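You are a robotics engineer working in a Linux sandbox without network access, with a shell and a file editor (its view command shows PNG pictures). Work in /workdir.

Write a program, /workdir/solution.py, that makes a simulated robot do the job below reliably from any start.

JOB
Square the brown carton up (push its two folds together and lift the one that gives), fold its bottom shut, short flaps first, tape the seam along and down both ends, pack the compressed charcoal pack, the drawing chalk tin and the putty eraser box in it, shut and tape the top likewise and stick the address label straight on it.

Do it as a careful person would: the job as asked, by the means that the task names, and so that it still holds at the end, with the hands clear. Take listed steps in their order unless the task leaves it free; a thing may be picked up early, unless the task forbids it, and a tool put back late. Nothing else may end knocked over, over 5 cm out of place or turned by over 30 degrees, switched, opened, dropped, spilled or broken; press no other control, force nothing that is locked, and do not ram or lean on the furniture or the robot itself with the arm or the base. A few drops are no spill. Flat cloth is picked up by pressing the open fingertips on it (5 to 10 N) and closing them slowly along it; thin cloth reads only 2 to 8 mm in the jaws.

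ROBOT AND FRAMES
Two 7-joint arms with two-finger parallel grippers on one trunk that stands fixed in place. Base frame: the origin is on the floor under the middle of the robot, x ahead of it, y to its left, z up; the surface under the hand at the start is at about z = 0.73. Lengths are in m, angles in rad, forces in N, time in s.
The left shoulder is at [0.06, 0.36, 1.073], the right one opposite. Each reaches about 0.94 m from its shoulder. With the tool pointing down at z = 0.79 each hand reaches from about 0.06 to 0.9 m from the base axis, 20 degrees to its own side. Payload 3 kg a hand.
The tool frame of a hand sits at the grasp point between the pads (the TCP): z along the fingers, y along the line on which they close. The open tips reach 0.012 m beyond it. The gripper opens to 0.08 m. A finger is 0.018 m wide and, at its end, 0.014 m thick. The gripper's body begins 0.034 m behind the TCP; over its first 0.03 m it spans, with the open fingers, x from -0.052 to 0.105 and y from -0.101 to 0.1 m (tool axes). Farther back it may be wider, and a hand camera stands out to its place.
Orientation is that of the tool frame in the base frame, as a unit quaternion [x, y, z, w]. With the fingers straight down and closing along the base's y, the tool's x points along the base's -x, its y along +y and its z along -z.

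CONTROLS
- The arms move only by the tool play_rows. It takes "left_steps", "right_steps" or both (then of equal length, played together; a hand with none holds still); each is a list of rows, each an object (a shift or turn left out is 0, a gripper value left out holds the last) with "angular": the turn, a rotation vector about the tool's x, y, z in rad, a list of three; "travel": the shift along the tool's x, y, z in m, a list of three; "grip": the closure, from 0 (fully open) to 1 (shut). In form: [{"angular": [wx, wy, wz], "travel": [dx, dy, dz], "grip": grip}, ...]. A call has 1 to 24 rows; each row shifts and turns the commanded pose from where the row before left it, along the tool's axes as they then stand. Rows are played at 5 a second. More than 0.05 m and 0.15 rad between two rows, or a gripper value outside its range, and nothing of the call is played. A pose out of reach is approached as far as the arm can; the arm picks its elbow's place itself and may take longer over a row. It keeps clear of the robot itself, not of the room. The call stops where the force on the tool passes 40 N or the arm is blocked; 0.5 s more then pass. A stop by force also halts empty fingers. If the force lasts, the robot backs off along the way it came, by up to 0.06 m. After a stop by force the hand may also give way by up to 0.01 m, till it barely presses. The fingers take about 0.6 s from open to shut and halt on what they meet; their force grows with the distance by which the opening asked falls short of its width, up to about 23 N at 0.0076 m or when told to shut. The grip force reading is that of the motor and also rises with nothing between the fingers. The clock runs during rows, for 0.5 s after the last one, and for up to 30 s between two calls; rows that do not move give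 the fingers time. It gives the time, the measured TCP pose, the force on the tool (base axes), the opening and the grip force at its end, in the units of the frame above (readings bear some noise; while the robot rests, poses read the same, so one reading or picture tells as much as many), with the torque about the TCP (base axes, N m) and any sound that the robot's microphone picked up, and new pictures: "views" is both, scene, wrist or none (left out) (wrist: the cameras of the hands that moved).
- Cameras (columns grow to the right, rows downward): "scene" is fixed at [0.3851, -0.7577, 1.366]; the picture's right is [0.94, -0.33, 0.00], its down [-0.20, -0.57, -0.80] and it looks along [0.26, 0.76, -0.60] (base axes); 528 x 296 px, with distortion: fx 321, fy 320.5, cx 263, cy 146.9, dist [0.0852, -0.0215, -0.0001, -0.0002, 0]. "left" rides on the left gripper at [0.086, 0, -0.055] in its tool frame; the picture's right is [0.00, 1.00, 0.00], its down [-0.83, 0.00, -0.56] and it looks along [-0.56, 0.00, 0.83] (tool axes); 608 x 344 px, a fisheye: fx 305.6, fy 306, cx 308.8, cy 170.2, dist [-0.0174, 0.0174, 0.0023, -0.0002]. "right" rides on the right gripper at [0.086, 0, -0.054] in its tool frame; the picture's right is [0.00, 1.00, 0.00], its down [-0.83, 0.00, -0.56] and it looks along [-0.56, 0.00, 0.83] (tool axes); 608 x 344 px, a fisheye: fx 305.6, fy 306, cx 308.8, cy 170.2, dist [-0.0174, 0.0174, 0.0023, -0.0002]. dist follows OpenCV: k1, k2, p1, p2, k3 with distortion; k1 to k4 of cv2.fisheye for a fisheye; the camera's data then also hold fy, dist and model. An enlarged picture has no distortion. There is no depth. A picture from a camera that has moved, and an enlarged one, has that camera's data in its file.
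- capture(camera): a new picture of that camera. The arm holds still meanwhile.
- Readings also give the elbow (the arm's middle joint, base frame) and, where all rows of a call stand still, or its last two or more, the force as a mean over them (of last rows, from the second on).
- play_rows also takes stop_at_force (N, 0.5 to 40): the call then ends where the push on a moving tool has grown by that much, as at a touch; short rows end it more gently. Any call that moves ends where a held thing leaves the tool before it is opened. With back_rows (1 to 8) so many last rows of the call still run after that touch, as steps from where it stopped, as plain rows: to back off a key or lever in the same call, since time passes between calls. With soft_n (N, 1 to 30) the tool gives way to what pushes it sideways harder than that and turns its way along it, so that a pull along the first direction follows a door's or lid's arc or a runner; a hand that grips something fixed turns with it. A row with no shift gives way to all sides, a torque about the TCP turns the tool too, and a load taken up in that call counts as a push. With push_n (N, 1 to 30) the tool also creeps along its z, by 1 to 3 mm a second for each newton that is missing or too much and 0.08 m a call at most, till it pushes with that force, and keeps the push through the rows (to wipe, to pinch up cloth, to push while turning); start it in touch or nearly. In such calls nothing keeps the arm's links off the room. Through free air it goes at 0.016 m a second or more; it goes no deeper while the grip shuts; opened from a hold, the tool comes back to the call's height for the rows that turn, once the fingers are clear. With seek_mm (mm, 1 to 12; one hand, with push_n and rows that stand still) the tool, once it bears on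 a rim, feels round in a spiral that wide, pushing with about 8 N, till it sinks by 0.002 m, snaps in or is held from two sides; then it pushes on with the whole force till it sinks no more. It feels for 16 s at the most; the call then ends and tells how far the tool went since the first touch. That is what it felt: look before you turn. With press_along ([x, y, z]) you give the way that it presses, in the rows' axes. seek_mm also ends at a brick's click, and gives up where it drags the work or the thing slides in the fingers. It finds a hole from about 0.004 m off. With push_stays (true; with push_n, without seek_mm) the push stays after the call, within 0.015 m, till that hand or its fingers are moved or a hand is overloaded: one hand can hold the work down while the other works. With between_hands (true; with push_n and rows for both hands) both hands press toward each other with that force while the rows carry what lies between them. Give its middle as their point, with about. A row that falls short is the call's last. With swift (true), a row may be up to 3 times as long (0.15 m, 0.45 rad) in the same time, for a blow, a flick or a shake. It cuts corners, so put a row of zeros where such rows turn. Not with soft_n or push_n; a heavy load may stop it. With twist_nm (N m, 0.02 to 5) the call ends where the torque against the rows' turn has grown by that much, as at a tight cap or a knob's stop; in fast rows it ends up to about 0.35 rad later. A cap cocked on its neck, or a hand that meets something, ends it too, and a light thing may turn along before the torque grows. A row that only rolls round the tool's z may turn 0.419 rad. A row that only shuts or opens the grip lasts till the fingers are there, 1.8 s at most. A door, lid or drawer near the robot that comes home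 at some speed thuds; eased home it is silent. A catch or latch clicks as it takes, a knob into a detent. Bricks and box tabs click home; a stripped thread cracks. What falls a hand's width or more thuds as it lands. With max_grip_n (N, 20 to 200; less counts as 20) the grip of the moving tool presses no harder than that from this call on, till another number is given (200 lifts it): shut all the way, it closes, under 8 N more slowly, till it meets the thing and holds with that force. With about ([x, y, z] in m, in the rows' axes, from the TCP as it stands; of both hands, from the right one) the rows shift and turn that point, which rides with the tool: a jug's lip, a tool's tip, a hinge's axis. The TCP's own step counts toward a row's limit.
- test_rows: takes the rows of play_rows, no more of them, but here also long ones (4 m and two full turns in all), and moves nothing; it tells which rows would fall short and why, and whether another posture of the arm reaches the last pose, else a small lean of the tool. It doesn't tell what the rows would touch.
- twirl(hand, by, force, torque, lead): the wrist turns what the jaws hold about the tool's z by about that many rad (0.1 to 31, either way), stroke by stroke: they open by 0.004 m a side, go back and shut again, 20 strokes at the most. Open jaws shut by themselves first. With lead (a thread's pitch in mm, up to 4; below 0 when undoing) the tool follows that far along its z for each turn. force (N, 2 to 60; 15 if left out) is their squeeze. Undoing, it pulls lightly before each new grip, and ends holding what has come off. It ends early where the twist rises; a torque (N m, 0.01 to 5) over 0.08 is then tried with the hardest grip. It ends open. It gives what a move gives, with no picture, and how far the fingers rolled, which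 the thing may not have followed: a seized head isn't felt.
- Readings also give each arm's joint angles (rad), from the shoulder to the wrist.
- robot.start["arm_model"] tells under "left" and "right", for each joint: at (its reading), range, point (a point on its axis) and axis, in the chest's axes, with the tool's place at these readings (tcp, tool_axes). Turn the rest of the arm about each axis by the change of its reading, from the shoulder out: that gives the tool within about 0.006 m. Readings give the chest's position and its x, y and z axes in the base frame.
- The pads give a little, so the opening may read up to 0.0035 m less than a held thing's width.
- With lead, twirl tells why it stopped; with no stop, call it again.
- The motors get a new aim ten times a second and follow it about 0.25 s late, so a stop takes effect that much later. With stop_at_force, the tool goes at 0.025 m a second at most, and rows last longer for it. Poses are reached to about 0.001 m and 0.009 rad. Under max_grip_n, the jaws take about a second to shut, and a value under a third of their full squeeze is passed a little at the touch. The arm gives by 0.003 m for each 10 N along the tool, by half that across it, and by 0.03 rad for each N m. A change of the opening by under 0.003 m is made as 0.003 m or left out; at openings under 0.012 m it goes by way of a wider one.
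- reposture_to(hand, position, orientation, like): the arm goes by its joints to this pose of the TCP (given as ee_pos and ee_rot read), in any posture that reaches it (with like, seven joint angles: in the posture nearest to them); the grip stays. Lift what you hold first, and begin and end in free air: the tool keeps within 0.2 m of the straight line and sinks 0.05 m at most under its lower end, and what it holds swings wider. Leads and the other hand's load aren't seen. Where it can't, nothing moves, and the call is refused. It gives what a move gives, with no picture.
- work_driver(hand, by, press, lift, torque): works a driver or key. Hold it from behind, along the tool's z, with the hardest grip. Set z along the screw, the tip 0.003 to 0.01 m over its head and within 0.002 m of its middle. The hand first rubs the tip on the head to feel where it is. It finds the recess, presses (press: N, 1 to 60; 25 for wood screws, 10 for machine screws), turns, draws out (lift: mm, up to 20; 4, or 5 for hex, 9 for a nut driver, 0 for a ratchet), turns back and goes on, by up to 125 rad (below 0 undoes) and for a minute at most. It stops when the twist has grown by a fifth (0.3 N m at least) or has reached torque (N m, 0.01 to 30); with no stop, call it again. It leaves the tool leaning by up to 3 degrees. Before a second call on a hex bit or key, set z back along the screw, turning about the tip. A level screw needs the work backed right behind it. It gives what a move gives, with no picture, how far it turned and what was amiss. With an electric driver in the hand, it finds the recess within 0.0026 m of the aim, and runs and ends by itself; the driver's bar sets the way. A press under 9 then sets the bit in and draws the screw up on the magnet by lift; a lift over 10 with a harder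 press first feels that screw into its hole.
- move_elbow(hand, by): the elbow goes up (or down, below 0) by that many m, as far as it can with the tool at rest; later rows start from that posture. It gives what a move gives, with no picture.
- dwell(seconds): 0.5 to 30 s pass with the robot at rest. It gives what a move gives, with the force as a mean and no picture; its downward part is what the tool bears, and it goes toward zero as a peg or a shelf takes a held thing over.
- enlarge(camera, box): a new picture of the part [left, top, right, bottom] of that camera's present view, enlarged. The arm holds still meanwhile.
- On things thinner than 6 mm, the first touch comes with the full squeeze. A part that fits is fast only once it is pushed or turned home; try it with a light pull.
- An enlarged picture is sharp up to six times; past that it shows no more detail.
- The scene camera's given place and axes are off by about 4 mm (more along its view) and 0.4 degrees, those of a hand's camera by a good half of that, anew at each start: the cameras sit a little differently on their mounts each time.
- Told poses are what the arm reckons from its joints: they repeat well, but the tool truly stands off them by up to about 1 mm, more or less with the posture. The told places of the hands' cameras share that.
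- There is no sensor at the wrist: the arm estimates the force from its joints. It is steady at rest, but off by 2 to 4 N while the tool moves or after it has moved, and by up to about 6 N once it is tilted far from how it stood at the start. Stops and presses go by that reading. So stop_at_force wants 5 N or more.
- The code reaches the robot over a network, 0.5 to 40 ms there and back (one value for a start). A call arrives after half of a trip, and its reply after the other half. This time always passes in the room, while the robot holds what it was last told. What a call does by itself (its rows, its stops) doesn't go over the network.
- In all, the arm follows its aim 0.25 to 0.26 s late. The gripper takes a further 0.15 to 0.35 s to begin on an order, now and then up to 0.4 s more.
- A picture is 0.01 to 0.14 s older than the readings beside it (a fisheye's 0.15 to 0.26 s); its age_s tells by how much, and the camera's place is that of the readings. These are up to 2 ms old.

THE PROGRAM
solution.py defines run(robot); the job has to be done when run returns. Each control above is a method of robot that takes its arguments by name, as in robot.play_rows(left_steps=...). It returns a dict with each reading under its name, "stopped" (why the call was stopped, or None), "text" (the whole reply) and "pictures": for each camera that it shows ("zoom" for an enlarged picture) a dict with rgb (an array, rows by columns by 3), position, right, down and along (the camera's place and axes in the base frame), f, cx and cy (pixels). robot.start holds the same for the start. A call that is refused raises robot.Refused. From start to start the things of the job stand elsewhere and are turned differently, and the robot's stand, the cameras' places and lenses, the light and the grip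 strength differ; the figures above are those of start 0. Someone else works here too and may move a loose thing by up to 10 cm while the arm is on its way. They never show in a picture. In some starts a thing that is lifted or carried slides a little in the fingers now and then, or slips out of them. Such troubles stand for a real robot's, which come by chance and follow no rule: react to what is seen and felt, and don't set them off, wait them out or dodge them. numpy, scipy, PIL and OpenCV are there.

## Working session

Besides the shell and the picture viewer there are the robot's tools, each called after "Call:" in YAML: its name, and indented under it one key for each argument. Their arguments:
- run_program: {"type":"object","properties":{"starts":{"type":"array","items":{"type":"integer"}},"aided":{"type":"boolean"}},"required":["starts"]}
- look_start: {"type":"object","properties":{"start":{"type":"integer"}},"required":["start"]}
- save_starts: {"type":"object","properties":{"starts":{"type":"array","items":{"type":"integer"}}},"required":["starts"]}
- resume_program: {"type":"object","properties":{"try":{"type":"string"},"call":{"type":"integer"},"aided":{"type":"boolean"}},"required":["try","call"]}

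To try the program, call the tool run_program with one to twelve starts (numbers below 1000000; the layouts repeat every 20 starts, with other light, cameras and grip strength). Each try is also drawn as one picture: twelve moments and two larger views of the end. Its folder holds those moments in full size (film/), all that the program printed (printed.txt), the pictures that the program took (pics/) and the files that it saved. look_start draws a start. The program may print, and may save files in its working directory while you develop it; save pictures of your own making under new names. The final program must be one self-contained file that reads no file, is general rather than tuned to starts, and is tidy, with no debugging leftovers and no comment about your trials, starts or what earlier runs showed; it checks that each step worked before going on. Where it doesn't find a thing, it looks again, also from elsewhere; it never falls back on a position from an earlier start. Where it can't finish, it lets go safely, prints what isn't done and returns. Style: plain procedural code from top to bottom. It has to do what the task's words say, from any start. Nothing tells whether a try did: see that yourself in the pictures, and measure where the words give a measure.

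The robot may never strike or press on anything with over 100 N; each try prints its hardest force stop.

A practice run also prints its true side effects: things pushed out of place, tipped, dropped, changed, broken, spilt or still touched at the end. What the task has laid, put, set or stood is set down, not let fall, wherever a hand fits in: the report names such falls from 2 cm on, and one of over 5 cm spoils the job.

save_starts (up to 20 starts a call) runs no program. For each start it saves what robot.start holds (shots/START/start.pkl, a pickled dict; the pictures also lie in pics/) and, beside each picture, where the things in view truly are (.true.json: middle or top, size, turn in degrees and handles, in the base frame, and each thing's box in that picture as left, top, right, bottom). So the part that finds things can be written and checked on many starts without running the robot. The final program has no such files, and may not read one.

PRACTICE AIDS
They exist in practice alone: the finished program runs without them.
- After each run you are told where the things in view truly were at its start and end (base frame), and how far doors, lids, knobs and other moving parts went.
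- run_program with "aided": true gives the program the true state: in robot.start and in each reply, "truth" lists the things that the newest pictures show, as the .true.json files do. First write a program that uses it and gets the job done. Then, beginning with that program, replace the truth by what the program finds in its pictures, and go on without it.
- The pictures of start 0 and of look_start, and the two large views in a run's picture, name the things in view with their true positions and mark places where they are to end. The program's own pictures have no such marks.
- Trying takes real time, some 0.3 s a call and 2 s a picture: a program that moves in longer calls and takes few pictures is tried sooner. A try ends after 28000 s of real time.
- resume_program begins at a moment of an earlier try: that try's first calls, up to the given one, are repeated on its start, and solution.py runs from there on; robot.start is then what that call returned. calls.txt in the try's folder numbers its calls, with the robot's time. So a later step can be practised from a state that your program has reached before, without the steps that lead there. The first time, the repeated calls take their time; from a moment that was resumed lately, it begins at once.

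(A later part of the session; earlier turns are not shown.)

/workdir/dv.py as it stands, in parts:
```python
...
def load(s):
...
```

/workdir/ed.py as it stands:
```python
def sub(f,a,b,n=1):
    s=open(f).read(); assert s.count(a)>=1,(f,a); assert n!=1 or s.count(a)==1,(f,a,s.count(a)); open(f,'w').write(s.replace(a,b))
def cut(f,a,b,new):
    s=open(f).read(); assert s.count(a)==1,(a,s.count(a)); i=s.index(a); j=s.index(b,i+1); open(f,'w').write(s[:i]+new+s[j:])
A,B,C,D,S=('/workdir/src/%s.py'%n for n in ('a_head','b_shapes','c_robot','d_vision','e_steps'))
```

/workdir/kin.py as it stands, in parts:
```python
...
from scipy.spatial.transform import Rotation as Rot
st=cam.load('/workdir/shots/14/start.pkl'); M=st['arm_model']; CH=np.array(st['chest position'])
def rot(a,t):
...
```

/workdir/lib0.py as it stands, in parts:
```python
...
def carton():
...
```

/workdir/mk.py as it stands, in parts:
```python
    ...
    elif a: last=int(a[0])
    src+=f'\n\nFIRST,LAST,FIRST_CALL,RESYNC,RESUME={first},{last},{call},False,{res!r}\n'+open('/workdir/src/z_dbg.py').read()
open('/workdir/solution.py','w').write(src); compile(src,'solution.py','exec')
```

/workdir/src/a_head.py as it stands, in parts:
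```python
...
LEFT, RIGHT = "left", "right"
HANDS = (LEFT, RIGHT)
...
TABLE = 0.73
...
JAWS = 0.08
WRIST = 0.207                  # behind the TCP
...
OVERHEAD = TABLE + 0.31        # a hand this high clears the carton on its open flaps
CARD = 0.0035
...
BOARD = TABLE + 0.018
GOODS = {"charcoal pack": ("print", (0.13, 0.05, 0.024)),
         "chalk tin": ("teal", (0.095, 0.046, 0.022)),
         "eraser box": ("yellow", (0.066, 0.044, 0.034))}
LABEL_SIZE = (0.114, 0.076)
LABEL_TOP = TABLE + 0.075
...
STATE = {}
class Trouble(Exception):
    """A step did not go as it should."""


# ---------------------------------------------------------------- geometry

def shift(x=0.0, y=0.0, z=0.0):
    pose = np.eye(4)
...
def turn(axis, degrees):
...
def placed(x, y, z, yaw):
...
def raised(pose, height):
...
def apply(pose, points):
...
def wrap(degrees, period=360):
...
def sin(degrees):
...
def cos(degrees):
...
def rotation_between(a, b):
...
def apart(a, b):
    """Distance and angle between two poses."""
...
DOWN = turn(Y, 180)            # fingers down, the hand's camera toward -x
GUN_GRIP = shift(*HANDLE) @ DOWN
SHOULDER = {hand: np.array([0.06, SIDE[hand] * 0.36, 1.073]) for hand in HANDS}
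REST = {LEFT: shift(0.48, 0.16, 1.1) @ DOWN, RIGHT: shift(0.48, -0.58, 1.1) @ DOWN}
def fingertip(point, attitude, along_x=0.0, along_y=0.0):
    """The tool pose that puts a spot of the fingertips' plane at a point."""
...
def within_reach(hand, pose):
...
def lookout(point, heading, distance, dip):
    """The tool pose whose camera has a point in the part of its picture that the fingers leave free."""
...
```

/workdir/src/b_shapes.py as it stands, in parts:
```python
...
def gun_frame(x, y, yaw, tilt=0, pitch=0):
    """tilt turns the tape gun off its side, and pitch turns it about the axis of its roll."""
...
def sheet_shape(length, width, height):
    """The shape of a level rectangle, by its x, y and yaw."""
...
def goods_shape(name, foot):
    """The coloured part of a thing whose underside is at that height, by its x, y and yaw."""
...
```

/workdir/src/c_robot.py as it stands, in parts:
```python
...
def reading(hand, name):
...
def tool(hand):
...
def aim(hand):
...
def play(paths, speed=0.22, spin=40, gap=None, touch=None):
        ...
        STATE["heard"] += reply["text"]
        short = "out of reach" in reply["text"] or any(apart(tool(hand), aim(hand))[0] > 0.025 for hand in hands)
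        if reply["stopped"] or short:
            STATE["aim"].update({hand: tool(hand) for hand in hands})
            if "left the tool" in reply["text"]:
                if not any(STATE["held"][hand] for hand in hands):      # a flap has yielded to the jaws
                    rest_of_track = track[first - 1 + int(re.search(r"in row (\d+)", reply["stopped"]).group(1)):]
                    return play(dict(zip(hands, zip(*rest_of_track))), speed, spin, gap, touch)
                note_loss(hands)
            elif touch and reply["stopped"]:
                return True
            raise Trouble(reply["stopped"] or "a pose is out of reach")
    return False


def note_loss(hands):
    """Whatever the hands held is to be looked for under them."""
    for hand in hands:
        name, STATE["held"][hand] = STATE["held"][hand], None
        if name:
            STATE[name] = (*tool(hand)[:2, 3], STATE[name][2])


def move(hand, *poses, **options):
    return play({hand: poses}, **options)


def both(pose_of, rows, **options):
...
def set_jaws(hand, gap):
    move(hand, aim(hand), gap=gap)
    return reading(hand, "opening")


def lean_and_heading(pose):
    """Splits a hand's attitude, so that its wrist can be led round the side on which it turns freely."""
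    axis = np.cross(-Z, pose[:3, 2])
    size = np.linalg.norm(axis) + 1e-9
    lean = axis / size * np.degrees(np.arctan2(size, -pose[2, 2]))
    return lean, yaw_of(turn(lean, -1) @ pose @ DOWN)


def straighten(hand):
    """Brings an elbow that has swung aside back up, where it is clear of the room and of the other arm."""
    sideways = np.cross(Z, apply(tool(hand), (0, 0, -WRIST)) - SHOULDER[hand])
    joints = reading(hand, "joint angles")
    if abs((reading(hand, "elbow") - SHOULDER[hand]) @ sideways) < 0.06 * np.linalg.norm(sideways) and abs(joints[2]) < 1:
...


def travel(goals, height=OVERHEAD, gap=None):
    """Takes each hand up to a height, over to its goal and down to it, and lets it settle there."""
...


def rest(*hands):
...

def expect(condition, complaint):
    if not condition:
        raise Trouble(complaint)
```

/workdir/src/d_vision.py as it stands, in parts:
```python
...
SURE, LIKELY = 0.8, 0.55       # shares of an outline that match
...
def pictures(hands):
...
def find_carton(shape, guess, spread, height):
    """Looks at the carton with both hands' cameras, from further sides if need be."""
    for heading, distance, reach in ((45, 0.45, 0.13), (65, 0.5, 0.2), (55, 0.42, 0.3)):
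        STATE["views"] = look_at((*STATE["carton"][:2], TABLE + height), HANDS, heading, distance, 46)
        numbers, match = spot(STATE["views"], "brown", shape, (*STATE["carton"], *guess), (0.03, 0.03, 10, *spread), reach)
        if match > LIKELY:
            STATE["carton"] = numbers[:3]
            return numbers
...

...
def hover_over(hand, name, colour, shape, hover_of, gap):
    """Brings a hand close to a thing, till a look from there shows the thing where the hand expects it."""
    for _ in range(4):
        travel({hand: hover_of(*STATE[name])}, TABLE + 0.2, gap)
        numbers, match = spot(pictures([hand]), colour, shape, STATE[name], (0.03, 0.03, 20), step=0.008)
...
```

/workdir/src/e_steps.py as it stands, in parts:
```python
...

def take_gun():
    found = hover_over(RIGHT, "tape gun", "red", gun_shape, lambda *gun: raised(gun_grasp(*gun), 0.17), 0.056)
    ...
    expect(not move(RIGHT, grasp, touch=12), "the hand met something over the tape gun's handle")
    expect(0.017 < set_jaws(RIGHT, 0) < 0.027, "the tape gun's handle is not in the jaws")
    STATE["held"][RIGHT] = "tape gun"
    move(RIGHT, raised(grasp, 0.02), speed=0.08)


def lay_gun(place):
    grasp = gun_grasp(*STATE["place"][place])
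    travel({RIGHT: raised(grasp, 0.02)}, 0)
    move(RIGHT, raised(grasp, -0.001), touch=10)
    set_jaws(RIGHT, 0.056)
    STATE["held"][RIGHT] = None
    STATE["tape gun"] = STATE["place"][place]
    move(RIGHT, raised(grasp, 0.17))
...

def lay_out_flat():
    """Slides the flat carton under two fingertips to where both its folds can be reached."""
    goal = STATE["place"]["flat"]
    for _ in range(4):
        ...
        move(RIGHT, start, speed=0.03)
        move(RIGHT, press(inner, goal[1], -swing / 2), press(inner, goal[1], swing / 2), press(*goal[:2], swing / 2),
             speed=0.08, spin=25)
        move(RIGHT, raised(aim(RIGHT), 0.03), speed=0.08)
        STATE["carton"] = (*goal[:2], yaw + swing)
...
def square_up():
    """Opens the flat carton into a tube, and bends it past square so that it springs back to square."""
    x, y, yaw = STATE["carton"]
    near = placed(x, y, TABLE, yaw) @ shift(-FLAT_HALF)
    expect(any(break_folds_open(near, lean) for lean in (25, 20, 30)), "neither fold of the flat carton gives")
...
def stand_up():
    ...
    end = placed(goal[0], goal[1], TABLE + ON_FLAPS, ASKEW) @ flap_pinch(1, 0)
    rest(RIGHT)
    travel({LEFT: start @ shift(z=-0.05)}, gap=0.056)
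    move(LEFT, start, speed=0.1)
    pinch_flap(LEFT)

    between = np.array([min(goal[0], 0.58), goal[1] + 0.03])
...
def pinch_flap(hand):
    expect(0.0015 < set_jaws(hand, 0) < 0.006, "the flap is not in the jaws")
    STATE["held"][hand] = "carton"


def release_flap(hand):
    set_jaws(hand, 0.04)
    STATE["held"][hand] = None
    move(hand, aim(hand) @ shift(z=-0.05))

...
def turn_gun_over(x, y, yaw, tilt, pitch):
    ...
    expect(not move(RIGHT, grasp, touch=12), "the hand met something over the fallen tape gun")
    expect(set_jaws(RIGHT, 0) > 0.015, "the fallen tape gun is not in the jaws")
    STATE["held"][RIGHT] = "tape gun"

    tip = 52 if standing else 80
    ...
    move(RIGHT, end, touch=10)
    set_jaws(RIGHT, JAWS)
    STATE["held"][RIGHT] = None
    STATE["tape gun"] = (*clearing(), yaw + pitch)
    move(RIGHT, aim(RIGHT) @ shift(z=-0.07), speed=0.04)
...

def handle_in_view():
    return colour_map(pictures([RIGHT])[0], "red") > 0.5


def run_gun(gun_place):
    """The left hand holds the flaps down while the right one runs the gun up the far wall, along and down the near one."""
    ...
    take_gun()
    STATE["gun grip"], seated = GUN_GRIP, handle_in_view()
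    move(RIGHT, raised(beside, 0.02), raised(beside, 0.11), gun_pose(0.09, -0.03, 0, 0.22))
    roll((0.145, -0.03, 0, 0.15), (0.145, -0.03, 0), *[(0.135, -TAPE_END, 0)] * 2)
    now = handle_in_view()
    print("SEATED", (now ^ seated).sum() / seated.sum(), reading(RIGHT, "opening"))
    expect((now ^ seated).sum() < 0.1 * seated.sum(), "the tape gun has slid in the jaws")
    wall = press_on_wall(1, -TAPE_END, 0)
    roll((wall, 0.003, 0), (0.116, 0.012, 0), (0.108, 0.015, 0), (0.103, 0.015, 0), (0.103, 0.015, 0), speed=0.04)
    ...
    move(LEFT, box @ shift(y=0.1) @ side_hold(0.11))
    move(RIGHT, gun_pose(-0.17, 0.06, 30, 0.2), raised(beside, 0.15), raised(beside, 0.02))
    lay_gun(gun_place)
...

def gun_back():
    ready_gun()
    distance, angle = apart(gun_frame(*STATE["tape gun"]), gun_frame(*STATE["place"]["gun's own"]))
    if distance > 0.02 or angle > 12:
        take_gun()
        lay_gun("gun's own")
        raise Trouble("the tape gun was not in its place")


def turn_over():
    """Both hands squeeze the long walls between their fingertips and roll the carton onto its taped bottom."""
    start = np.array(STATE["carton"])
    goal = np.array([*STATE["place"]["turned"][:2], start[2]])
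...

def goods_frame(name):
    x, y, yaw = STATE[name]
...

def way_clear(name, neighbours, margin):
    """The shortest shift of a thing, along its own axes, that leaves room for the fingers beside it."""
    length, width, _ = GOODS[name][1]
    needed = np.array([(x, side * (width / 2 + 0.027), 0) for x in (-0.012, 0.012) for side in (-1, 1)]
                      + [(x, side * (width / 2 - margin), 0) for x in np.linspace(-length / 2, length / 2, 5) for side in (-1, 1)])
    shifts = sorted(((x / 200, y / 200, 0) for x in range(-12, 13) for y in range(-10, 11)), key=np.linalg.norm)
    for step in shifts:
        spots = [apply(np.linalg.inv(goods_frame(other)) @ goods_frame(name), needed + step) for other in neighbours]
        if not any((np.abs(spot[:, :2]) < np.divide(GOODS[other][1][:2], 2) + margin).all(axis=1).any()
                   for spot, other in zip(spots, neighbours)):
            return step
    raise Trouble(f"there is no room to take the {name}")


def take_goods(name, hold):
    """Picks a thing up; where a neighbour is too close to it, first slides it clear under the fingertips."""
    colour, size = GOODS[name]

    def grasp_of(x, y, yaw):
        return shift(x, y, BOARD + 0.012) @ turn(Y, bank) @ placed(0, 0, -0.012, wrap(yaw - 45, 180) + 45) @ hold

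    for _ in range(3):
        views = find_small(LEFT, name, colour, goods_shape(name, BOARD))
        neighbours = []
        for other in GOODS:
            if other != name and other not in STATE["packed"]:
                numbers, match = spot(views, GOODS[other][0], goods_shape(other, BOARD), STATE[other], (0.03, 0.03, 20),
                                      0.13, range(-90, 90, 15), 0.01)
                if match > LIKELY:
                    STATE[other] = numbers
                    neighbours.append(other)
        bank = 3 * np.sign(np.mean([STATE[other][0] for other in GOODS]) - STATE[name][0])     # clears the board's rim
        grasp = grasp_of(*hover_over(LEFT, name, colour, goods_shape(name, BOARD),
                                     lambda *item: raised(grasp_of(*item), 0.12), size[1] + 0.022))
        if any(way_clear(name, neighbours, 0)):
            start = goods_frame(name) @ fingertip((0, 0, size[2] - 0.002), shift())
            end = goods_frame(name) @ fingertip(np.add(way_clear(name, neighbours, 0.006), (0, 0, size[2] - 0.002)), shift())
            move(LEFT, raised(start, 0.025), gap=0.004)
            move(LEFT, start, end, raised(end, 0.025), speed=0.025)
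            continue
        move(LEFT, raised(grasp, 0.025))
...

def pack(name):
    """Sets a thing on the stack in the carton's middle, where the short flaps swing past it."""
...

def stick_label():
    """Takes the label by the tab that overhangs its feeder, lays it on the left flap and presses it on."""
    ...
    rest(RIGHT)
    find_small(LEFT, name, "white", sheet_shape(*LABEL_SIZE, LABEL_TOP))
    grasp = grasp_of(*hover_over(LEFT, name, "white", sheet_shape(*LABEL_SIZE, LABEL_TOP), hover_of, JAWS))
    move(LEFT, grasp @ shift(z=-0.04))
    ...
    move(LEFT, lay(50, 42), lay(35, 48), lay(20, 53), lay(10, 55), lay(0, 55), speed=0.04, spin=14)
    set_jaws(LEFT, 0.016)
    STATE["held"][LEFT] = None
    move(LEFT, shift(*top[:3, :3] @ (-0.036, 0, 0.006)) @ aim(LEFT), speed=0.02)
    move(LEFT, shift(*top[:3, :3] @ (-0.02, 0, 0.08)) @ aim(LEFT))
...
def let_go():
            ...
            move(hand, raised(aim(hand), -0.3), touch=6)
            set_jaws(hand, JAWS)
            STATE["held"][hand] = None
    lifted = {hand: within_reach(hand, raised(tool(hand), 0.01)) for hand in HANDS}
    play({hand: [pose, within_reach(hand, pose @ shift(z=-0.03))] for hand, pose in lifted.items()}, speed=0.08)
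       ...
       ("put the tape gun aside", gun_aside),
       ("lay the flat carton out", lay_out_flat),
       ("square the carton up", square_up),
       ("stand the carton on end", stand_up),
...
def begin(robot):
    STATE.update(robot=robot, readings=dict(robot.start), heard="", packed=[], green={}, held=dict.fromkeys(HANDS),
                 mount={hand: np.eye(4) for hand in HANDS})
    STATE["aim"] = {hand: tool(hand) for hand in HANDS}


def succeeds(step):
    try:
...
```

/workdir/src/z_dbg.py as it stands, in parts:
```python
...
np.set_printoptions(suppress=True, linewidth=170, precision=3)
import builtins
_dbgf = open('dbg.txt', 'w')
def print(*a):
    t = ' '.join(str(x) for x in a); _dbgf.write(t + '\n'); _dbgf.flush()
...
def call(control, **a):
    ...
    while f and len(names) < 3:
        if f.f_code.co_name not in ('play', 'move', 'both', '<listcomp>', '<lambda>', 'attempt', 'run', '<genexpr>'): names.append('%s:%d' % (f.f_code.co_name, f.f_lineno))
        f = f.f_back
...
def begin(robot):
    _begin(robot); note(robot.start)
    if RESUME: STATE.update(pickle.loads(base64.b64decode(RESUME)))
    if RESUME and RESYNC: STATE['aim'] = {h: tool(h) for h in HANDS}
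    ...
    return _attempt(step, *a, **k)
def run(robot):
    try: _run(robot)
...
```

View /workdir/v/a.png

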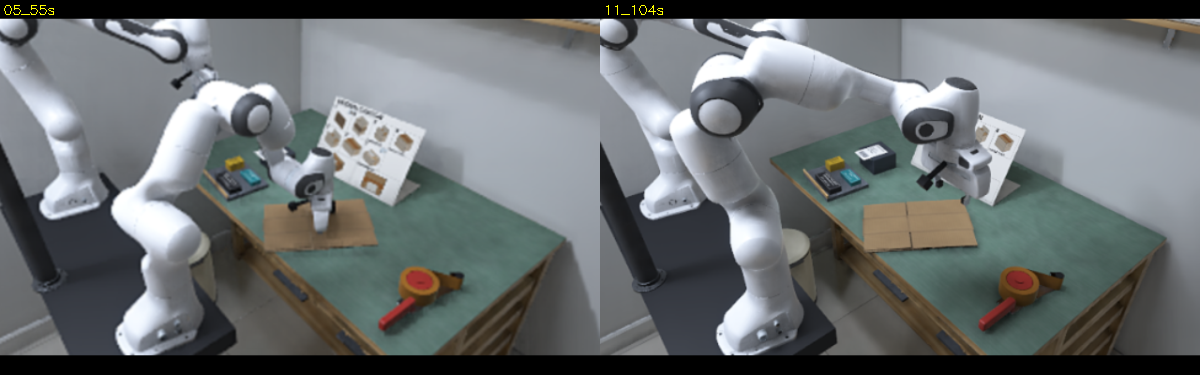

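```bash
cd /workdir; cat > p.py <<'EOF'
from ed import *
sub(A,'''    """A step did not go as it should."""
''','''    """A step did not go as it should."""


class Slip(Trouble):
    """A held thing has moved in the jaws, or left them."""
''')
sub(C,'''                note_loss(hands)
            elif touch and reply["stopped"]:
''','''                note_loss(hands)
                raise Slip(reply["stopped"])
            if touch and reply["stopped"]:
''')
cut(C,'def straighten(','def travel(','''def posture(hand, pose):
    """Joint angles for a pose, with the upper arm untwisted and the elbow not out to the left."""
    model = STATE["arm model"][hand]
    home = shift(*model["tcp"])
    home[:3, :3] = np.transpose(model["tool_axes"])

    def misses(joints):
        links = [shift(*STATE["readings"]["chest position"])]
        for point, axis, change in zip(np.array(model["point"]), np.array(model["axis"]), np.degrees(joints - model["at"])):
            links.append(links[-1] @ shift(*point) @ turn(axis, change) @ shift(*-point))
        reached, elbow = links[7] @ home, apply(links[3], model["point"][3])
        return np.r_[(reached - pose)[:3, 3], 0.3 * rotation_between(reached, pose), 0.01 * joints[2], 0.3 * max(0, elbow[1] - 0.35)]

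    return least_squares(misses, model["at"], bounds=np.transpose(model["range"])).x


def overhead(hand, pose):
    return within_reach(hand, raised(pose, max(0, OVERHEAD + 0.02 - pose[2, 3])))


def straighten(hand, goal):
    """Keeps the elbow clear of the room: untwists the upper arm, and goes by the joints where the left arm folds up."""
    folds_up = hand == LEFT and np.linalg.norm(apply(goal, (0, 0, -WRIST)) - SHOULDER[hand]) < 0.56
    if not folds_up and abs(reading(hand, "joint angles")[2]) < 0.45:
        return
    if aim(hand)[2, 3] < OVERHEAD:
        move(hand, overhead(hand, aim(hand)))
    pose = overhead(hand, goal) if folds_up else tool(hand)
    try:
        reply = call("reposture_to", hand=hand, position=pose[:3, 3].tolist(), like=posture(hand, pose).tolist(),
                     orientation=Rotation.from_matrix(pose[:3, :3]).as_quat().tolist())
    except STATE["robot"].Refused:
        return
    STATE["aim"][hand] = tool(hand)
    expect(not reply["stopped"], reply["stopped"])


''')
sub(C,'''            straighten(hand)
''','''            straighten(hand, goal)
''')
sub(S,'''                 mount={hand''','''                 mount={hand''')
sub(S,'''    STATE["aim"] = {hand: tool(hand) for hand in HANDS}
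''','''    STATE["aim"] = {hand: tool(hand) for hand in HANDS}
    STATE["arm model"] = robot.start["arm_model"]
''')
sub('src/z_dbg.py','''    _begin(robot); note(robot.start)
''','''    robot.start.setdefault('arm_model', ARM_MODEL)
    _begin(robot); note(robot.start)
''')
import cam
m=cam.load('/workdir/shots/0/start.pkl')['arm_model']
sub('src/z_dbg.py','import builtins\n','import builtins\nARM_MODEL=%r\n'%m)
sub(D,'''    for heading, distance, reach in ((45, 0.45, 0.13), (65, 0.5, 0.2), (55, 0.42, 0.3)):''','''    for heading, distance, reach, swing in ((45, 0.45, 0.13, 30), (65, 0.5, 0.2, 90), (55, 0.42, 0.3, 90)):''')
sub(D,'''(0.03, 0.03, 10, *spread), reach)
''','''(0.03, 0.03, 10, *spread),
                              reach, range(-swing, swing + 1, 10))
''')
sub(S,'''    for _ in range(4):
        x, y, yaw = find_flat()''','''    for _ in range(6):
        x, y, yaw = find_flat()''')
sub(S,'''        move(RIGHT, press(inner, goal[1], -swing / 2), press(inner, goal[1], swing / 2), press(*goal[:2], swing / 2),
             speed=0.08, spin=25)
''','''        radius = 0.0004 * abs(swing)      # card that is kept sliding turns more easily
        circle = [press(inner + radius * (cos(360 * share) - 1), goal[1] + radius * sin(360 * share), swing * (share - 0.5))
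                  for share in np.linspace(0, 1, 9)]
        move(RIGHT, *circle, press(*goal[:2], swing / 2), speed=0.08, spin=25)
''')
sub(S,'''    STATE["held"][RIGHT] = "tape gun"
    move(RIGHT, raised(grasp, 0.02), speed=0.08)
''','''    STATE["held"][RIGHT] = "tape gun"
    STATE["gun grip"], STATE["seated"] = GUN_GRIP, handle_in_view()
    move(RIGHT, raised(grasp, 0.025), speed=0.08)
''')
sub(S,'''def handle_in_view():
    return colour_map(pictures([RIGHT])[0], "red") > 0.5


''','')
sub(S,'''def take_gun():''','''def handle_in_view():
    return colour_map(pictures([RIGHT])[0], "red") > 0.5


def take_gun():''')
sub(S,'''    travel({RIGHT: raised(grasp, 0.02)}, 0)
    move(RIGHT, raised(grasp, -0.001), touch=10)''','''    travel({RIGHT: raised(grasp, 0.025)}, 0)
    move(RIGHT, raised(grasp, -0.001), touch=10)''')
sub(S,'''    STATE["gun grip"], seated = GUN_GRIP, handle_in_view()
    move(RIGHT, raised(beside, 0.02), raised''','''    move(RIGHT, raised(beside, 0.025), raised''')
sub(S,'raised(beside, 0.15), raised(beside, 0.02))','raised(beside, 0.15), raised(beside, 0.025))')
cut(S,'''    now = handle_in_view()''','''    wall = press_on_wall(1''','''    moved = (handle_in_view() ^ STATE["seated"]).sum() / STATE["seated"].sum()
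    print("SEATED", moved, reading(RIGHT, "opening"))
    expect(moved < 0.1, "the tape gun has slid in the jaws", Slip)
''')
sub(C,'''def expect(condition, complaint):
    if not condition:
        raise Trouble(complaint)''','''def expect(condition, complaint, kind=Trouble):
    if not condition:
        raise kind(complaint)''')
cut(S,'def succeeds(step):','def run(robot)','''def trouble_in(step):
    try:
        step()
    except Trouble as trouble:
        print("Trouble:", trouble)
        return trouble
    return None


def attempt(step):
    """Tries a step till it works. Slips come by chance, so they count for less than other troubles."""
    patience = 12
    while patience > 0:
        trouble = trouble_in(step)
        if trouble is None:
            return True
        patience -= 1 if isinstance(trouble, Slip) else 3
        if trouble_in(let_go):
            trouble_in(let_go)
    return False


''')
sub('src/z_dbg.py',"'attempt', 'run',","'attempt', 'trouble_in', 'run',")
cut(S,'def way_clear(','def pack(name)','''def way_clear(name, neighbours, margin):
    """The shortest shift of a thing, along its own axes, that leaves room for the fingers beside it."""
    length, width, _ = GOODS[name][1]
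    needed = np.array([(x, side * (width / 2 + 0.024), 0) for x in (-0.012, 0.012) for side in (-1, 1)]
                      + [(x, side * (width / 2 - margin), 0) for x in np.linspace(-length / 2, length / 2, 5) for side in (-1, 1)])
    shifts = sorted(((x / 400, y / 400, 0) for x in range(-24, 25) for y in range(-20, 21)), key=np.linalg.norm)
    for step in shifts:
        if not any((np.abs(apply(np.linalg.inv(frame) @ goods_frame(name), needed + step)[:, :2]) < half + margin).all(axis=1).any()
                   for frame, half in neighbours):
            return step
    raise Trouble(f"there is no room to take the {name}")


def neighbours_of(name, views):
    """The frames and half sizes of what stands round a thing. The label counts as larger: it is up where the fingers widen."""
    neighbours = [(goods_frame("address label"), np.divide(LABEL_SIZE, 2) + 0.013)]
    for other, (colour, size) in GOODS.items():
        if other != name and other not in STATE["packed"]:
            numbers, match = spot(views, colour, goods_shape(other, BOARD), STATE[other], (0.03, 0.03, 20), 0.13, range(-90, 90, 15), 0.01)
            if match > LIKELY:
                STATE[other] = numbers
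                neighbours.append((goods_frame(other), np.divide(size[:2], 2)))
    return neighbours


def take_goods(name, hold):
    """Picks a thing up; where a neighbour is too close to it, first slides it clear under the fingertips."""
    colour, size = GOODS[name]

    def grasp_of(x, y, yaw):
        return shift(x, y, BOARD + 0.012) @ turn(Y, bank) @ placed(0, 0, -0.012, wrap(yaw - 45, 180) + 45) @ hold

    for _ in range(4):
        neighbours = neighbours_of(name, find_small(LEFT, name, colour, goods_shape(name, BOARD)))
        bank = 3 * np.sign(np.mean([STATE[other][0] for other in GOODS]) - STATE[name][0])     # clears the board's rim
        grasp = grasp_of(*hover_over(LEFT, name, colour, goods_shape(name, BOARD),
                                     lambda *item: raised(grasp_of(*item), 0.12), size[1] + 0.016))
        if any(way_clear(name, neighbours, 0)):
            start = goods_frame(name) @ fingertip((0, 0, size[2] - 0.002), shift())
            end = goods_frame(name) @ fingertip(np.add(way_clear(name, neighbours, 0.003), (0, 0, size[2] - 0.002)), shift())
            move(LEFT, raised(start, 0.025), gap=0.004)
            move(LEFT, start, end, raised(end, 0.025), speed=0.025)
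            continue
        move(LEFT, raised(grasp, 0.025))
        move(LEFT, grasp, touch=10)
        if tool(LEFT)[2, 3] < grasp[2, 3] + 0.004 and abs(set_jaws(LEFT, 0) - size[1]) < 0.005:
            STATE["held"][LEFT] = name
            move(LEFT, raised(grasp, 0.03), speed=0.075)
            return
        set_jaws(LEFT, size[1] + 0.016)
    raise Trouble(f"the {name} does not come into the jaws")


''')
sub(S,'''    rest(RIGHT)
    take_goods(name, hold)
''','''    rest(RIGHT)
    if not STATE["packed"]:
        find_label()
    take_goods(name, hold)
''')
sub(S,'''    find_small(LEFT, name, "white", sheet_shape(*LABEL_SIZE, LABEL_TOP))
''','''    find_label()
''')
sub(S,'''def goods_frame(name):''','''def find_label():
    find_small(LEFT, "address label", "white", sheet_shape(*LABEL_SIZE, LABEL_TOP))


def goods_frame(name):''')
EOF
python3 p.py; python3 mk.py resume 084_start24 10 13; python3 - <<'EOF'
exec(open('/workdir/dv.py').read())
import cam
st=cam.load('/workdir/shots/0/start.pkl'); STATE.update({'arm model':st['arm_model'],'readings':st})
for h,p in ((LEFT,REST[LEFT]),(LEFT,lookout((0.46,0.28,0.76),0,0.36,64)),(LEFT,lookout((0.5,0.15,0.76),0,0.36,64)),(LEFT,shift(0.56,-0.23,1.04)@turn(Z,90)@DOWN),(RIGHT,REST[RIGHT]),(RIGHT,lookout((0.62,-0.2,0.8),105,0.45,46))):
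    t=time.time(); print(h,posture(h,p).round(2),round(time.time()-t,2))
EOF
```

```text
resume 084_start24 call 202
left [ 0.31 -0.27  0.13  2.29  0.04  1.12  0.41] 0.02
left [ 0.05 -0.63  0.19  2.77  0.13  0.99  0.13] 0.01
left [ 0.32 -0.33  0.2   2.53  0.08  0.93  0.46] 0.01
left [ 1.4   1.23 -1.45  0.88  1.24  1.69  2.08] 0.04
right [-0.48 -0.24 -0.    2.26  0.    1.12 -0.48] 0.02
right [-0.16  0.27  0.    1.63  0.29  1.38 -2.07] 0.03
```

Call:
resume_program:
  try: "084_start24"
  call: 202
  aided: true

```text
start 24: the program ran to its end; ended at 561 s after 110 calls; force stops 1, the hardest at 40 N; side effects: none; picture: runs/086_start24/film.png
truly, at the start (base frame, m): brown carton middle [0.542, -0.07, 0.732], turned -95.0 degrees; compressed charcoal pack middle [0.57, 0.223, 0.76], turned -84.0 degrees; brown carton inside top [0.503, -0.067, 0.813], turned -95.0 degrees; drawing chalk tin middle [0.479, 0.229, 0.759], turned -84.0 degrees; putty eraser box middle [0.5, 0.115, 0.765], turned 6.0 degrees; address label middle [0.685, 0.222, 0.805], turned -95.0 degrees; order board middle [0.528, 0.189, 0.746], turned -84.0 degrees; label feeder middle [0.711, 0.22, 0.767], turned -95.0 degrees; brown carton back top flap middle [0.614, -0.237, 0.741], turned to 0.0 degrees (shut 90.0, open 0.0); brown carton front top flap middle [0.628, -0.078, 0.732], turned to 0.0 degrees (shut 90.0, open 0.0); brown carton left top flap middle [0.627, -0.047, 0.738], turned to 0.0 degrees (shut 90.0, open 0.0); brown carton back wall middle [0.528, -0.229, 0.741], turned to 178.0 degrees (shut 90.0, open 0.0); brown carton left wall middle [0.545, -0.04, 0.738], turned to 2.0 degrees (shut 90.0, open 0.0); leaflet middle [0.936, -0.118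, 0.863], turned -71.0 degrees; brown carton back bottom flap middle [0.442, -0.222, 0.741], turned to 0.0 degrees (shut 90.0, open 0.0); brown carton left bottom flap middle [0.463, -0.033, 0.738], turned to 0.0 degrees (shut 90.0, open 0.0)
truly, at the end (base frame, m): brown carton middle [0.536, -0.224, 0.777], turned 140.0 degrees; drawing chalk tin middle [0.589, -0.158, 0.768], turned -129.0 degrees; putty eraser box middle [0.587, -0.16, 0.796], turned 50.0 degrees; address label middle [0.685, 0.222, 0.805], turned -95.0 degrees; brown carton front top flap middle [0.516, -0.247, 0.85], turned to -47.9 degrees (shut 90.0, open 0.0); brown carton right top flap middle [0.533, -0.113, 0.82], turned to 89.0 degrees (shut 90.0, open 0.0); brown carton right wall middle [0.501, -0.088, 0.777], turned to 88.0 degrees (shut 90.0, open 0.0); brown carton back top flap middle [0.657, -0.072, 0.85], turned to -48.5 degrees (shut 90.0, open 0.0); brown carton left top flap middle [0.64, -0.206, 0.819], turned to 90.4 degrees (shut 90.0, open 0.0); brown carton back wall middle [0.637, -0.095, 0.777], turned to 92.0 degrees (shut 90.0, open 0.0); brown carton front bottom flap middle [0.562, -0.193, 0.732], turned to 90.0 degrees (shut 90.0, open 0.0); brown carton left wall middle [0.672, -0.231, 0.777], turned to 88.0 degrees (shut 90.0, open 0.0); order board middle [0.528, 0.189, 0.746], turned -84.0 degrees; brown carton back bottom flap middle [0.611, -0.126, 0.732], turned to 90.0 degrees (shut 90.0, open 0.0); brown carton left bottom flap middle [0.64, -0.206, 0.735], turned to 89.7 degrees (shut 90.0, open 0.0)
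truly, parts that move: brown carton back top flap turns from 90 (shut) to 0 (open) degrees: 0 at the start, -84.8 to 1.3 on the way, -48.5 at the end; brown carton front top flap turns from 90 (shut) to 0 (open) degrees: 0 at the start, -84.2 to 1.7 on the way, -47.9 at the end; brown carton left top flap turns from 90 (shut) to 0 (open) degrees: 0 at the start, 0 to 149.4 on the way, 90.4 at the end; brown carton back wall turns from 90 (shut) to 0 (open) degrees: 178 at the start, 45 to 178 on the way, 92 at the end; brown carton left wall turns from 90 (shut) to 0 (open) degrees: 2 at the start, 2 to 135 on the way, 88 at the end; brown carton back bottom flap turns from 90 (shut) to 0 (open) degrees: 0 at the start, -2.3 to 90.3 on the way, 90 at the end; brown carton left bottom flap turns from 90 (shut) to 0 (open) degrees: 0 at the start, 0 to 146.3 on the way, 89.7 at the end; brown carton front bottom flap turns from 90 (shut) to 0 (open) degrees: 0 at the start, -0.3 to 90.3 on the way, 90 at the end
[10 #213] Trouble: stopped in row 6 (left hand): the force on the tool passed its limit at 40 N (the readings are from after the stop); the commanded pose is now the meas
[14 #312] end #312 t561 cpu 3
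```

```bash
cd /workdir; ./lg 086 203 245 | sed 's/| bbf[^|]*|//; s/| btf[^|]*|//' | cut -c1-150; grep -E "prin|teal|yell|white" runs/086*/dbg.txt | cut -c1-80 | head -24
```

```text
203 t371 travel:460| R[0.4786,-0.5805,1.1009] F[1.6,-0.4,-0.5] o0.0722  
204 t374 travel:460| L[0.5824,0.2009,1.0297] F[0.2,-1.2,0.3] o0.0720  
206 t375 straighten:440| L[0.5826,0.2011,1.0596] F[-1.4,-2.2,-0.8] o0.0720  
207 t376 repo straighten:443| L[0.4227,0.1899,1.06] F[-0.5,-1.3,-0.3] o0.0720  
208 t378 travel:460| L[0.4234,0.1896,1.0284] F[-1.4,-1.1,0.8] o0.0720  
210 t383 travel:460| L[0.5696,0.2257,0.8919] F[-0.6,-0.4,-1.0] o0.0659  
212 t384 take_goods:1299| L[0.5713,0.2218,0.8073] F[0.6,-0.1,0.3] o0.0046  
213 t386 take_goods:1300| L[0.5716,0.2223,0.784] F[-1.1,-0.6,2.4] o0.0046  ,the hardest at 40 N stopped in row 6 (left hand): the force on the tool pa
214 t387 let_go:1401| L[0.5709,0.2222,0.8239] F[-1.2,-1.8,-1.0] o0.0046 R[0.4787,-0.5807,1.1408] F[1.0,-1.5,1.1] o0.0722  ,the hardest at 40 N
215 t389 straighten:440| L[0.5715,0.2226,1.0604] F[-0.9,-0.1,0.6] o0.0046  ,the hardest at 40 N
216 t392 repo straighten:443| L[0.4798,0.1603,1.1001] F[0.3,-1.1,0.3] o0.0046  ,the hardest at 40 N
217 t393 travel:460| L[0.48,0.1602,1.1001] F[0.2,-1.4,0.1] o0.0046 R[0.4804,-0.5801,1.1] F[2.2,-2.3,1.8] o0.0722  ,the hardest at 40 N
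218 t396 travel:460| L[0.6146,0.2203,1.0286] F[-0.7,-1.8,0.2] o0.0046  ,the hardest at 40 N
220 t397 straighten:440| L[0.6151,0.2203,1.0603] F[-0.1,-1.4,-1.1] o0.0046  ,the hardest at 40 N
221 t398 repo straighten:443| L[0.4998,0.2217,1.0603] F[-0.4,-0.9,0.4] o0.0046  ,the hardest at 40 N
222 t400 travel:460| L[0.4993,0.2223,1.0286] F[-0.5,-1.2,0.8] o0.0046  ,the hardest at 40 N
224 t405 travel:460| L[0.5695,0.2256,0.8925] F[-1.2,-0.3,0.5] o0.0657  ,the hardest at 40 N
226 t407 take_goods:1299| L[0.572,0.2214,0.8069] F[-0.4,0.0,0.6] o0.0029  ,the hardest at 40 N
227 t410 take_goods:1300| L[0.5615,0.2208,0.8063] F[0.1,-0.3,-1.2] o0.0029  ,the hardest at 40 N
228 t411 straighten:440| L[0.5613,0.2211,1.06] F[-1.5,-0.5,-1.3] o0.0029  ,the hardest at 40 N
229 t414 repo straighten:443| L[0.5001,0.2217,1.0602] F[-0.2,-0.1,1.0] o0.0029  ,the hardest at 40 N
230 t416 travel:460| L[0.4995,0.222,1.0286] F[-1.1,0.2,1.2] o0.0029  ,the hardest at 40 N
232 t421 travel:460| L[0.56,0.2251,0.8927] F[0.0,-1.2,1.5] o0.0659  ,the hardest at 40 N
234 t422 take_goods:1302| L[0.562,0.2241,0.7977] F[-1.5,-0.9,-0.2] o0.0659  ,the hardest at 40 N
235 t424 take_goods:1303| L[0.5619,0.2243,0.7734] F[-2.5,-0.8,3.6] o0.0657  ,the hardest at 40 N
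236 t426 set_jaws:402| L[0.5616,0.2243,0.7726] F[-1.3,-0.3,1.2] o0.0498  ,the hardest at 40 N
237 t426 take_goods:1306| L[0.5619,0.2244,0.8023] F[-0.8,-0.2,-1.4] o0.0498  ,the hardest at 40 N
238 t431 travel:460| L[0.5605,-0.1651,0.8374] F[-1.4,-1.4,-0.6] o0.0500  ,the hardest at 40 N
239 t433 pack:1326| L[0.5611,-0.1637,0.7785] F[-2.5,-2.4,1.8] o0.0500  ,the hardest at 40 N
240 t434 pack:1327| L[0.5604,-0.1646,0.7597] F[-2.2,-1.3,3.9] o0.0500  ,the hardest at 40 N
241 t435 set_jaws:402| L[0.5602,-0.1643,0.7581] F[-1.5,-1.2,1.3] o0.0659  ,the hardest at 40 N
242 t437 pack:1330| L[0.5604,-0.1647,0.8382] F[-1.1,-1.4,-0.6] o0.0659  ,the hardest at 40 N
243 t439 travel:460| L[0.5597,-0.1648,0.9287] F[-1.5,-0.7,0.2] o0.0798  ,the hardest at 40 N
245 t440 straighten:440| L[0.5595,-0.1655,1.0606] F[-0.6,-0.1,0.2] o0.0798  ,the hardest at 40 N
  fit 205 white  q1.00 (0.686 0.221 -5.4) err 1.2 -1.2 -0.4 
  fit 209 print  q0.00 (0.495 0.190 90.0) err -75.0 -33.0 -6.0 
  fit 209 print  q1.00 (0.571 0.222 -83.9) err 0.7 -1.1 0.1 
  fit 209 teal  q0.98 (0.480 0.228 95.6) err 1.3 -1.5 -0.4 
  fit 209 yellow  q0.00 (0.495 0.190 90.0) err -5.0 75.0 84.0 
  fit 209 yellow  q1.00 (0.502 0.115 5.8) err 1.7 -0.5 -0.2 
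  fit 211 print  q1.00 (0.571 0.222 -84.2) err 1.3 -1.2 -0.2 
  fit 219 white  q1.00 (0.686 0.221 -5.4) err 1.0 -1.0 -0.4 
  fit 223 print  q0.98 (0.570 0.222 -84.1) err 0.2 -0.8 -0.1 
  fit 223 teal  q1.00 (0.481 0.228 95.5) err 1.6 -1.0 -0.5 
  fit 223 yellow  q1.00 (0.502 0.115 5.4) err 1.9 -0.3 -0.6 
  fit 225 print  q1.00 (0.572 0.222 -84.2) err 1.5 -1.3 -0.2 
  fit 231 print  q0.71 (0.561 0.222 -83.2) err 0.2 -1.4 -0.2 
  fit 231 print  q0.73 (0.561 0.222 -263.3) err 0.3 -1.4 -0.3 
  fit 231 teal  q1.00 (0.481 0.228 95.7) err 1.7 -1.0 -0.3 
  fit 231 yellow  q1.00 (0.502 0.115 5.5) err 2.0 -0.2 -0.5 
  fit 233 print  q1.00 (0.563 0.221 -262.7) err 1.6 -1.7 0.3 
  fit 244 print  q1.00 (0.564 -0.168 90.4) err 2.0 -1.1 0.4 
  fit 248 teal  q1.00 (0.480 0.228 95.9) err 1.0 -1.1 -0.1 
  fit 248 yellow  q1.00 (0.502 0.114 6.0) err 1.6 -0.7 -0.0 
  fit 250 teal  q0.98 (0.480 0.228 95.7) err 1.4 -1.1 -0.3 
  fit 261 teal  q0.90 (0.562 -0.167 90.2) err 1.7 0.1 0.2 
  fit 265 yellow  q1.00 (0.502 0.115 5.7) err 2.0 -0.3 -0.3 
  fit 267 yellow  q1.00 (0.501 0.115 6.3) err 0.9 -0.2 0.3 
```

```bash
cd /workdir; cat > p.py <<'EOF'
from ed import *
cut(C,'''        short = "out of reach"''','''def move(hand''','''        short = "out of reach" in reply["text"] or any(apart(tool(hand), aim(hand))[0] > 0.025 for hand in hands)
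        if reply["stopped"] or short:
            STATE["aim"].update({hand: tool(hand) for hand in hands})
        if gap is None:
            check_holds(hands, "left the tool" in reply["text"])
        if "left the tool" in reply["text"] and reply["stopped"]:      # a flap has yielded to the jaws
            rest_of_track = track[first - 1 + int(re.search(r"in row (\\d+)", reply["stopped"]).group(1)):]
            return play(dict(zip(hands, zip(*rest_of_track))), speed, spin, gap, touch)
        if touch and reply["stopped"]:
            return True
        expect(not reply["stopped"] and not short, reply["stopped"] or "a pose is out of reach")
    return False


def check_holds(hands, told_of_loss):
    """What a hand has lost is to be looked for under it."""
    for hand in hands:
        name = STATE["held"][hand]
        if name and (told_of_loss or reading(hand, "opening") < STATE["width"][hand] / 2 - 0.001):
            STATE["held"][hand] = None
            STATE["foot"].pop(name, None)
            STATE[name] = (*tool(hand)[:2, 3], STATE[name][2])
            raise Slip(f"the {name} slipped out of the jaws")


''')
sub(C,'''    return reading(hand, "opening")

''','''    return reading(hand, "opening")


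def seize(hand, name, least, most):
    """Shuts the jaws. Tells whether they hold something of the right width."""
    STATE["width"][hand] = set_jaws(hand, 0)
    STATE["held"][hand] = name if least <= STATE["width"][hand] <= most else None
    return bool(STATE["held"][hand])


def release(hand, gap):
    STATE["held"][hand] = None
    set_jaws(hand, gap)

''')
sub(S,'''    expect(0.017 < set_jaws(RIGHT, 0) < 0.027, "the tape gun's handle is not in the jaws")
    STATE["held"][RIGHT] = "tape gun"
''','''    expect(seize(RIGHT, "tape gun", 0.017, 0.027), "the tape gun's handle is not in the jaws")
''')
sub(S,'''    set_jaws(RIGHT, 0.056)
    STATE["held"][RIGHT] = None
''','''    release(RIGHT, 0.056)
''')
sub(S,'''    expect(0.0015 < set_jaws(hand, 0) < 0.006, "the flap is not in the jaws")
    STATE["held"][hand] = "carton"
''','''    expect(seize(hand, "carton", 0.0015, 0.006), "the flap is not in the jaws")
''')
sub(S,'''    set_jaws(hand, 0.04)
    STATE["held"][hand] = None
''','''    release(hand, 0.04)
''')
sub(S,'''    expect(set_jaws(RIGHT, 0) > 0.015, "the fallen tape gun is not in the jaws")
    STATE["held"][RIGHT] = "tape gun"
''','''    expect(seize(RIGHT, "tape gun", 0.015, 0.07), "the fallen tape gun is not in the jaws")
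''')
sub(S,'''    set_jaws(RIGHT, JAWS)
    STATE["held"][RIGHT] = None
''','''    release(RIGHT, JAWS)
''')
sub(S,'''    set_jaws(LEFT, 0)
    STATE["held"][LEFT] = name
''','''    expect(seize(LEFT, name, -0.001, 0.003), "the jaws met something at the label")
''')
sub(S,'''    set_jaws(LEFT, 0.016)
    STATE["held"][LEFT] = None
''','''    release(LEFT, 0.016)
''')
sub(S,'''            set_jaws(hand, JAWS)
            STATE["held"][hand] = None
''','''            STATE["foot"].pop(STATE["held"][hand], None)
            STATE[STATE["held"][hand]] = (*tool(hand)[:2, 3], STATE[STATE["held"][hand]][2])
            release(hand, JAWS)
''')
sub(S,'''held=dict.fromkeys(HANDS),
''','''held=dict.fromkeys(HANDS),
                 width={}, foot=dict.fromkeys(GOODS, BOARD),
''')
cut(S,'def gun_back():','def turn_over','''def gun_back():
    for _ in range(3):
        ready_gun()
        distance, angle = apart(gun_frame(*STATE["tape gun"]), gun_frame(*STATE["place"]["gun's own"]))
        if distance < 0.02 and angle < 12:
            return
        take_gun()
        lay_gun("gun's own")
    raise Trouble("the tape gun does not come to lie in its place")


''')
sub(S,'''    x, y, yaw = STATE["carton"]
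    near = placed''','''    lay_out_flat()
    x, y, yaw = STATE["carton"]
    near = placed''')
sub(S,'''       ("lay the flat carton out", lay_out_flat),
''','''       ("lay the flat carton out", lambda: None),
''')
cut(S,'def goods_frame(name):','def way_clear','''def goods_frame(name):
    x, y, yaw = STATE[name]
    return placed(x, y, STATE["foot"].get(name, LABEL_TOP), wrap(yaw - 45, 180) + 45)


def stack_top():
    return TABLE + CARD + sum(GOODS[name][1][2] for name in STATE["packed"])


def find_dropped(name):
    """Finds out from two sides whether a thing has come to lie on the board, on the table or in the carton."""
    views = []
    for heading, distance, reach in ((0, 0.38, 0.2), (60, 0.38, 0.2), (-30, 0.45, 0.3), (90, 0.45, 0.3)):
        views = views[-1:] + look_at((*STATE[name][:2], TABLE + 0.03), [LEFT], heading, distance, 64)
        if len(views) > 1:
            fits = {foot: spot(views, GOODS[name][0], goods_shape(name, foot), STATE[name], (0.03, 0.03, 20),
                               reach, range(-90, 90, 15), 0.01) for foot in (BOARD, TABLE, stack_top())}
            foot = max(fits, key=lambda foot: fits[foot][1])
            if fits[foot][1] > LIKELY:
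                STATE[name], STATE["foot"][name] = fits[foot][0], foot
                return
    raise Trouble(f"the {name} is not to be seen")


''')
cut(S,'def take_goods(name, hold):','def stick_label','''def take_goods(name, hold):
    """Picks a thing up; where a neighbour is too close to it, first slides it clear under the fingertips."""
    colour, (_, width, height) = GOODS[name]
    foot = STATE["foot"][name]

    def grasp_of(x, y, yaw):
        return shift(x, y, foot + 0.012) @ turn(Y, bank) @ placed(0, 0, -0.012, wrap(yaw - 45, 180) + 45) @ hold

    def on_top(step, clearance):
        return goods_frame(name) @ fingertip(np.add(step, (0, 0, height + clearance)), shift())

    for _ in range(4):
        neighbours = neighbours_of(name, find_small(LEFT, name, colour, goods_shape(name, foot)))
        bank = 3 * np.sign(STATE["board"] - STATE[name][0]) * (foot == BOARD)     # to clear the board's rim
        grasp = grasp_of(*hover_over(LEFT, name, colour, goods_shape(name, foot),
                                     lambda *item: raised(grasp_of(*item), 0.12), width + 0.016))
        if any(way_clear(name, neighbours, 0)):
            step = way_clear(name, neighbours, 0.003)
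            move(LEFT, on_top(0 * Z, 0.025), gap=0.016)
            move(LEFT, on_top(0 * Z, 0.004), speed=0.04)
            move(LEFT, on_top(0 * Z, -0.0015), speed=0.007)
            move(LEFT, on_top(step, -0.0015), on_top(step, 0.01), speed=0.015)
            continue
        move(LEFT, raised(grasp, 0.025))
        move(LEFT, grasp, touch=10)
        if tool(LEFT)[2, 3] < grasp[2, 3] + 0.004 and seize(LEFT, name, width - 0.005, width + 0.005):
            move(LEFT, raised(grasp, 0.03), speed=0.075)
            return
        set_jaws(LEFT, width + 0.016)
    raise Trouble(f"the {name} does not come into the jaws")


def pack(name):
    """Sets a thing on the stack in the carton's middle, where the short flaps swing past it."""
    colour, (_, width, height) = GOODS[name]
    hold = fingertip((0, 0, height - 0.011), turn(Y, 15 if len(STATE["packed"]) < 2 else 10))
    if name not in STATE["foot"]:
        find_box()
        find_dropped(name)
    rest(RIGHT)
    if not STATE["packed"]:
        find_label()
    take_goods(name, hold)

    x, y, yaw = STATE["carton"]
    inside = placed(x, y, stack_top(), yaw + 90) @ shift(0.003)
    travel({LEFT: raised(inside @ hold, 0.08)}, TABLE + 0.22)
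    move(LEFT, raised(inside @ hold, 0.02), speed=0.05)
    move(LEFT, raised(inside @ hold, -0.0005), touch=8)
    release(LEFT, width + 0.016)
    STATE[name] = (x, y, yaw + 90)
    del STATE["foot"][name]
    move(LEFT, raised(inside @ hold, 0.08), speed=0.075)
    travel({LEFT: raised(inside @ hold, 0.17)}, 0, JAWS)
    _, match = fit(pictures([LEFT]), colour, goods_shape(name, stack_top()), STATE[name], (0.03, 0.03, 20))
    expect(match > 0.3, f"the {name} is not seen in the carton")
    STATE["packed"].append(name)


''')
sub(S,'''    return neighbours

''','''    STATE.setdefault("board", np.mean([STATE[other][0] for other in GOODS]))
    return neighbours

''')
EOF
python3 p.py; python3 mk.py; grep -n "note_loss" src/*.py
```

```text
(no output)
```

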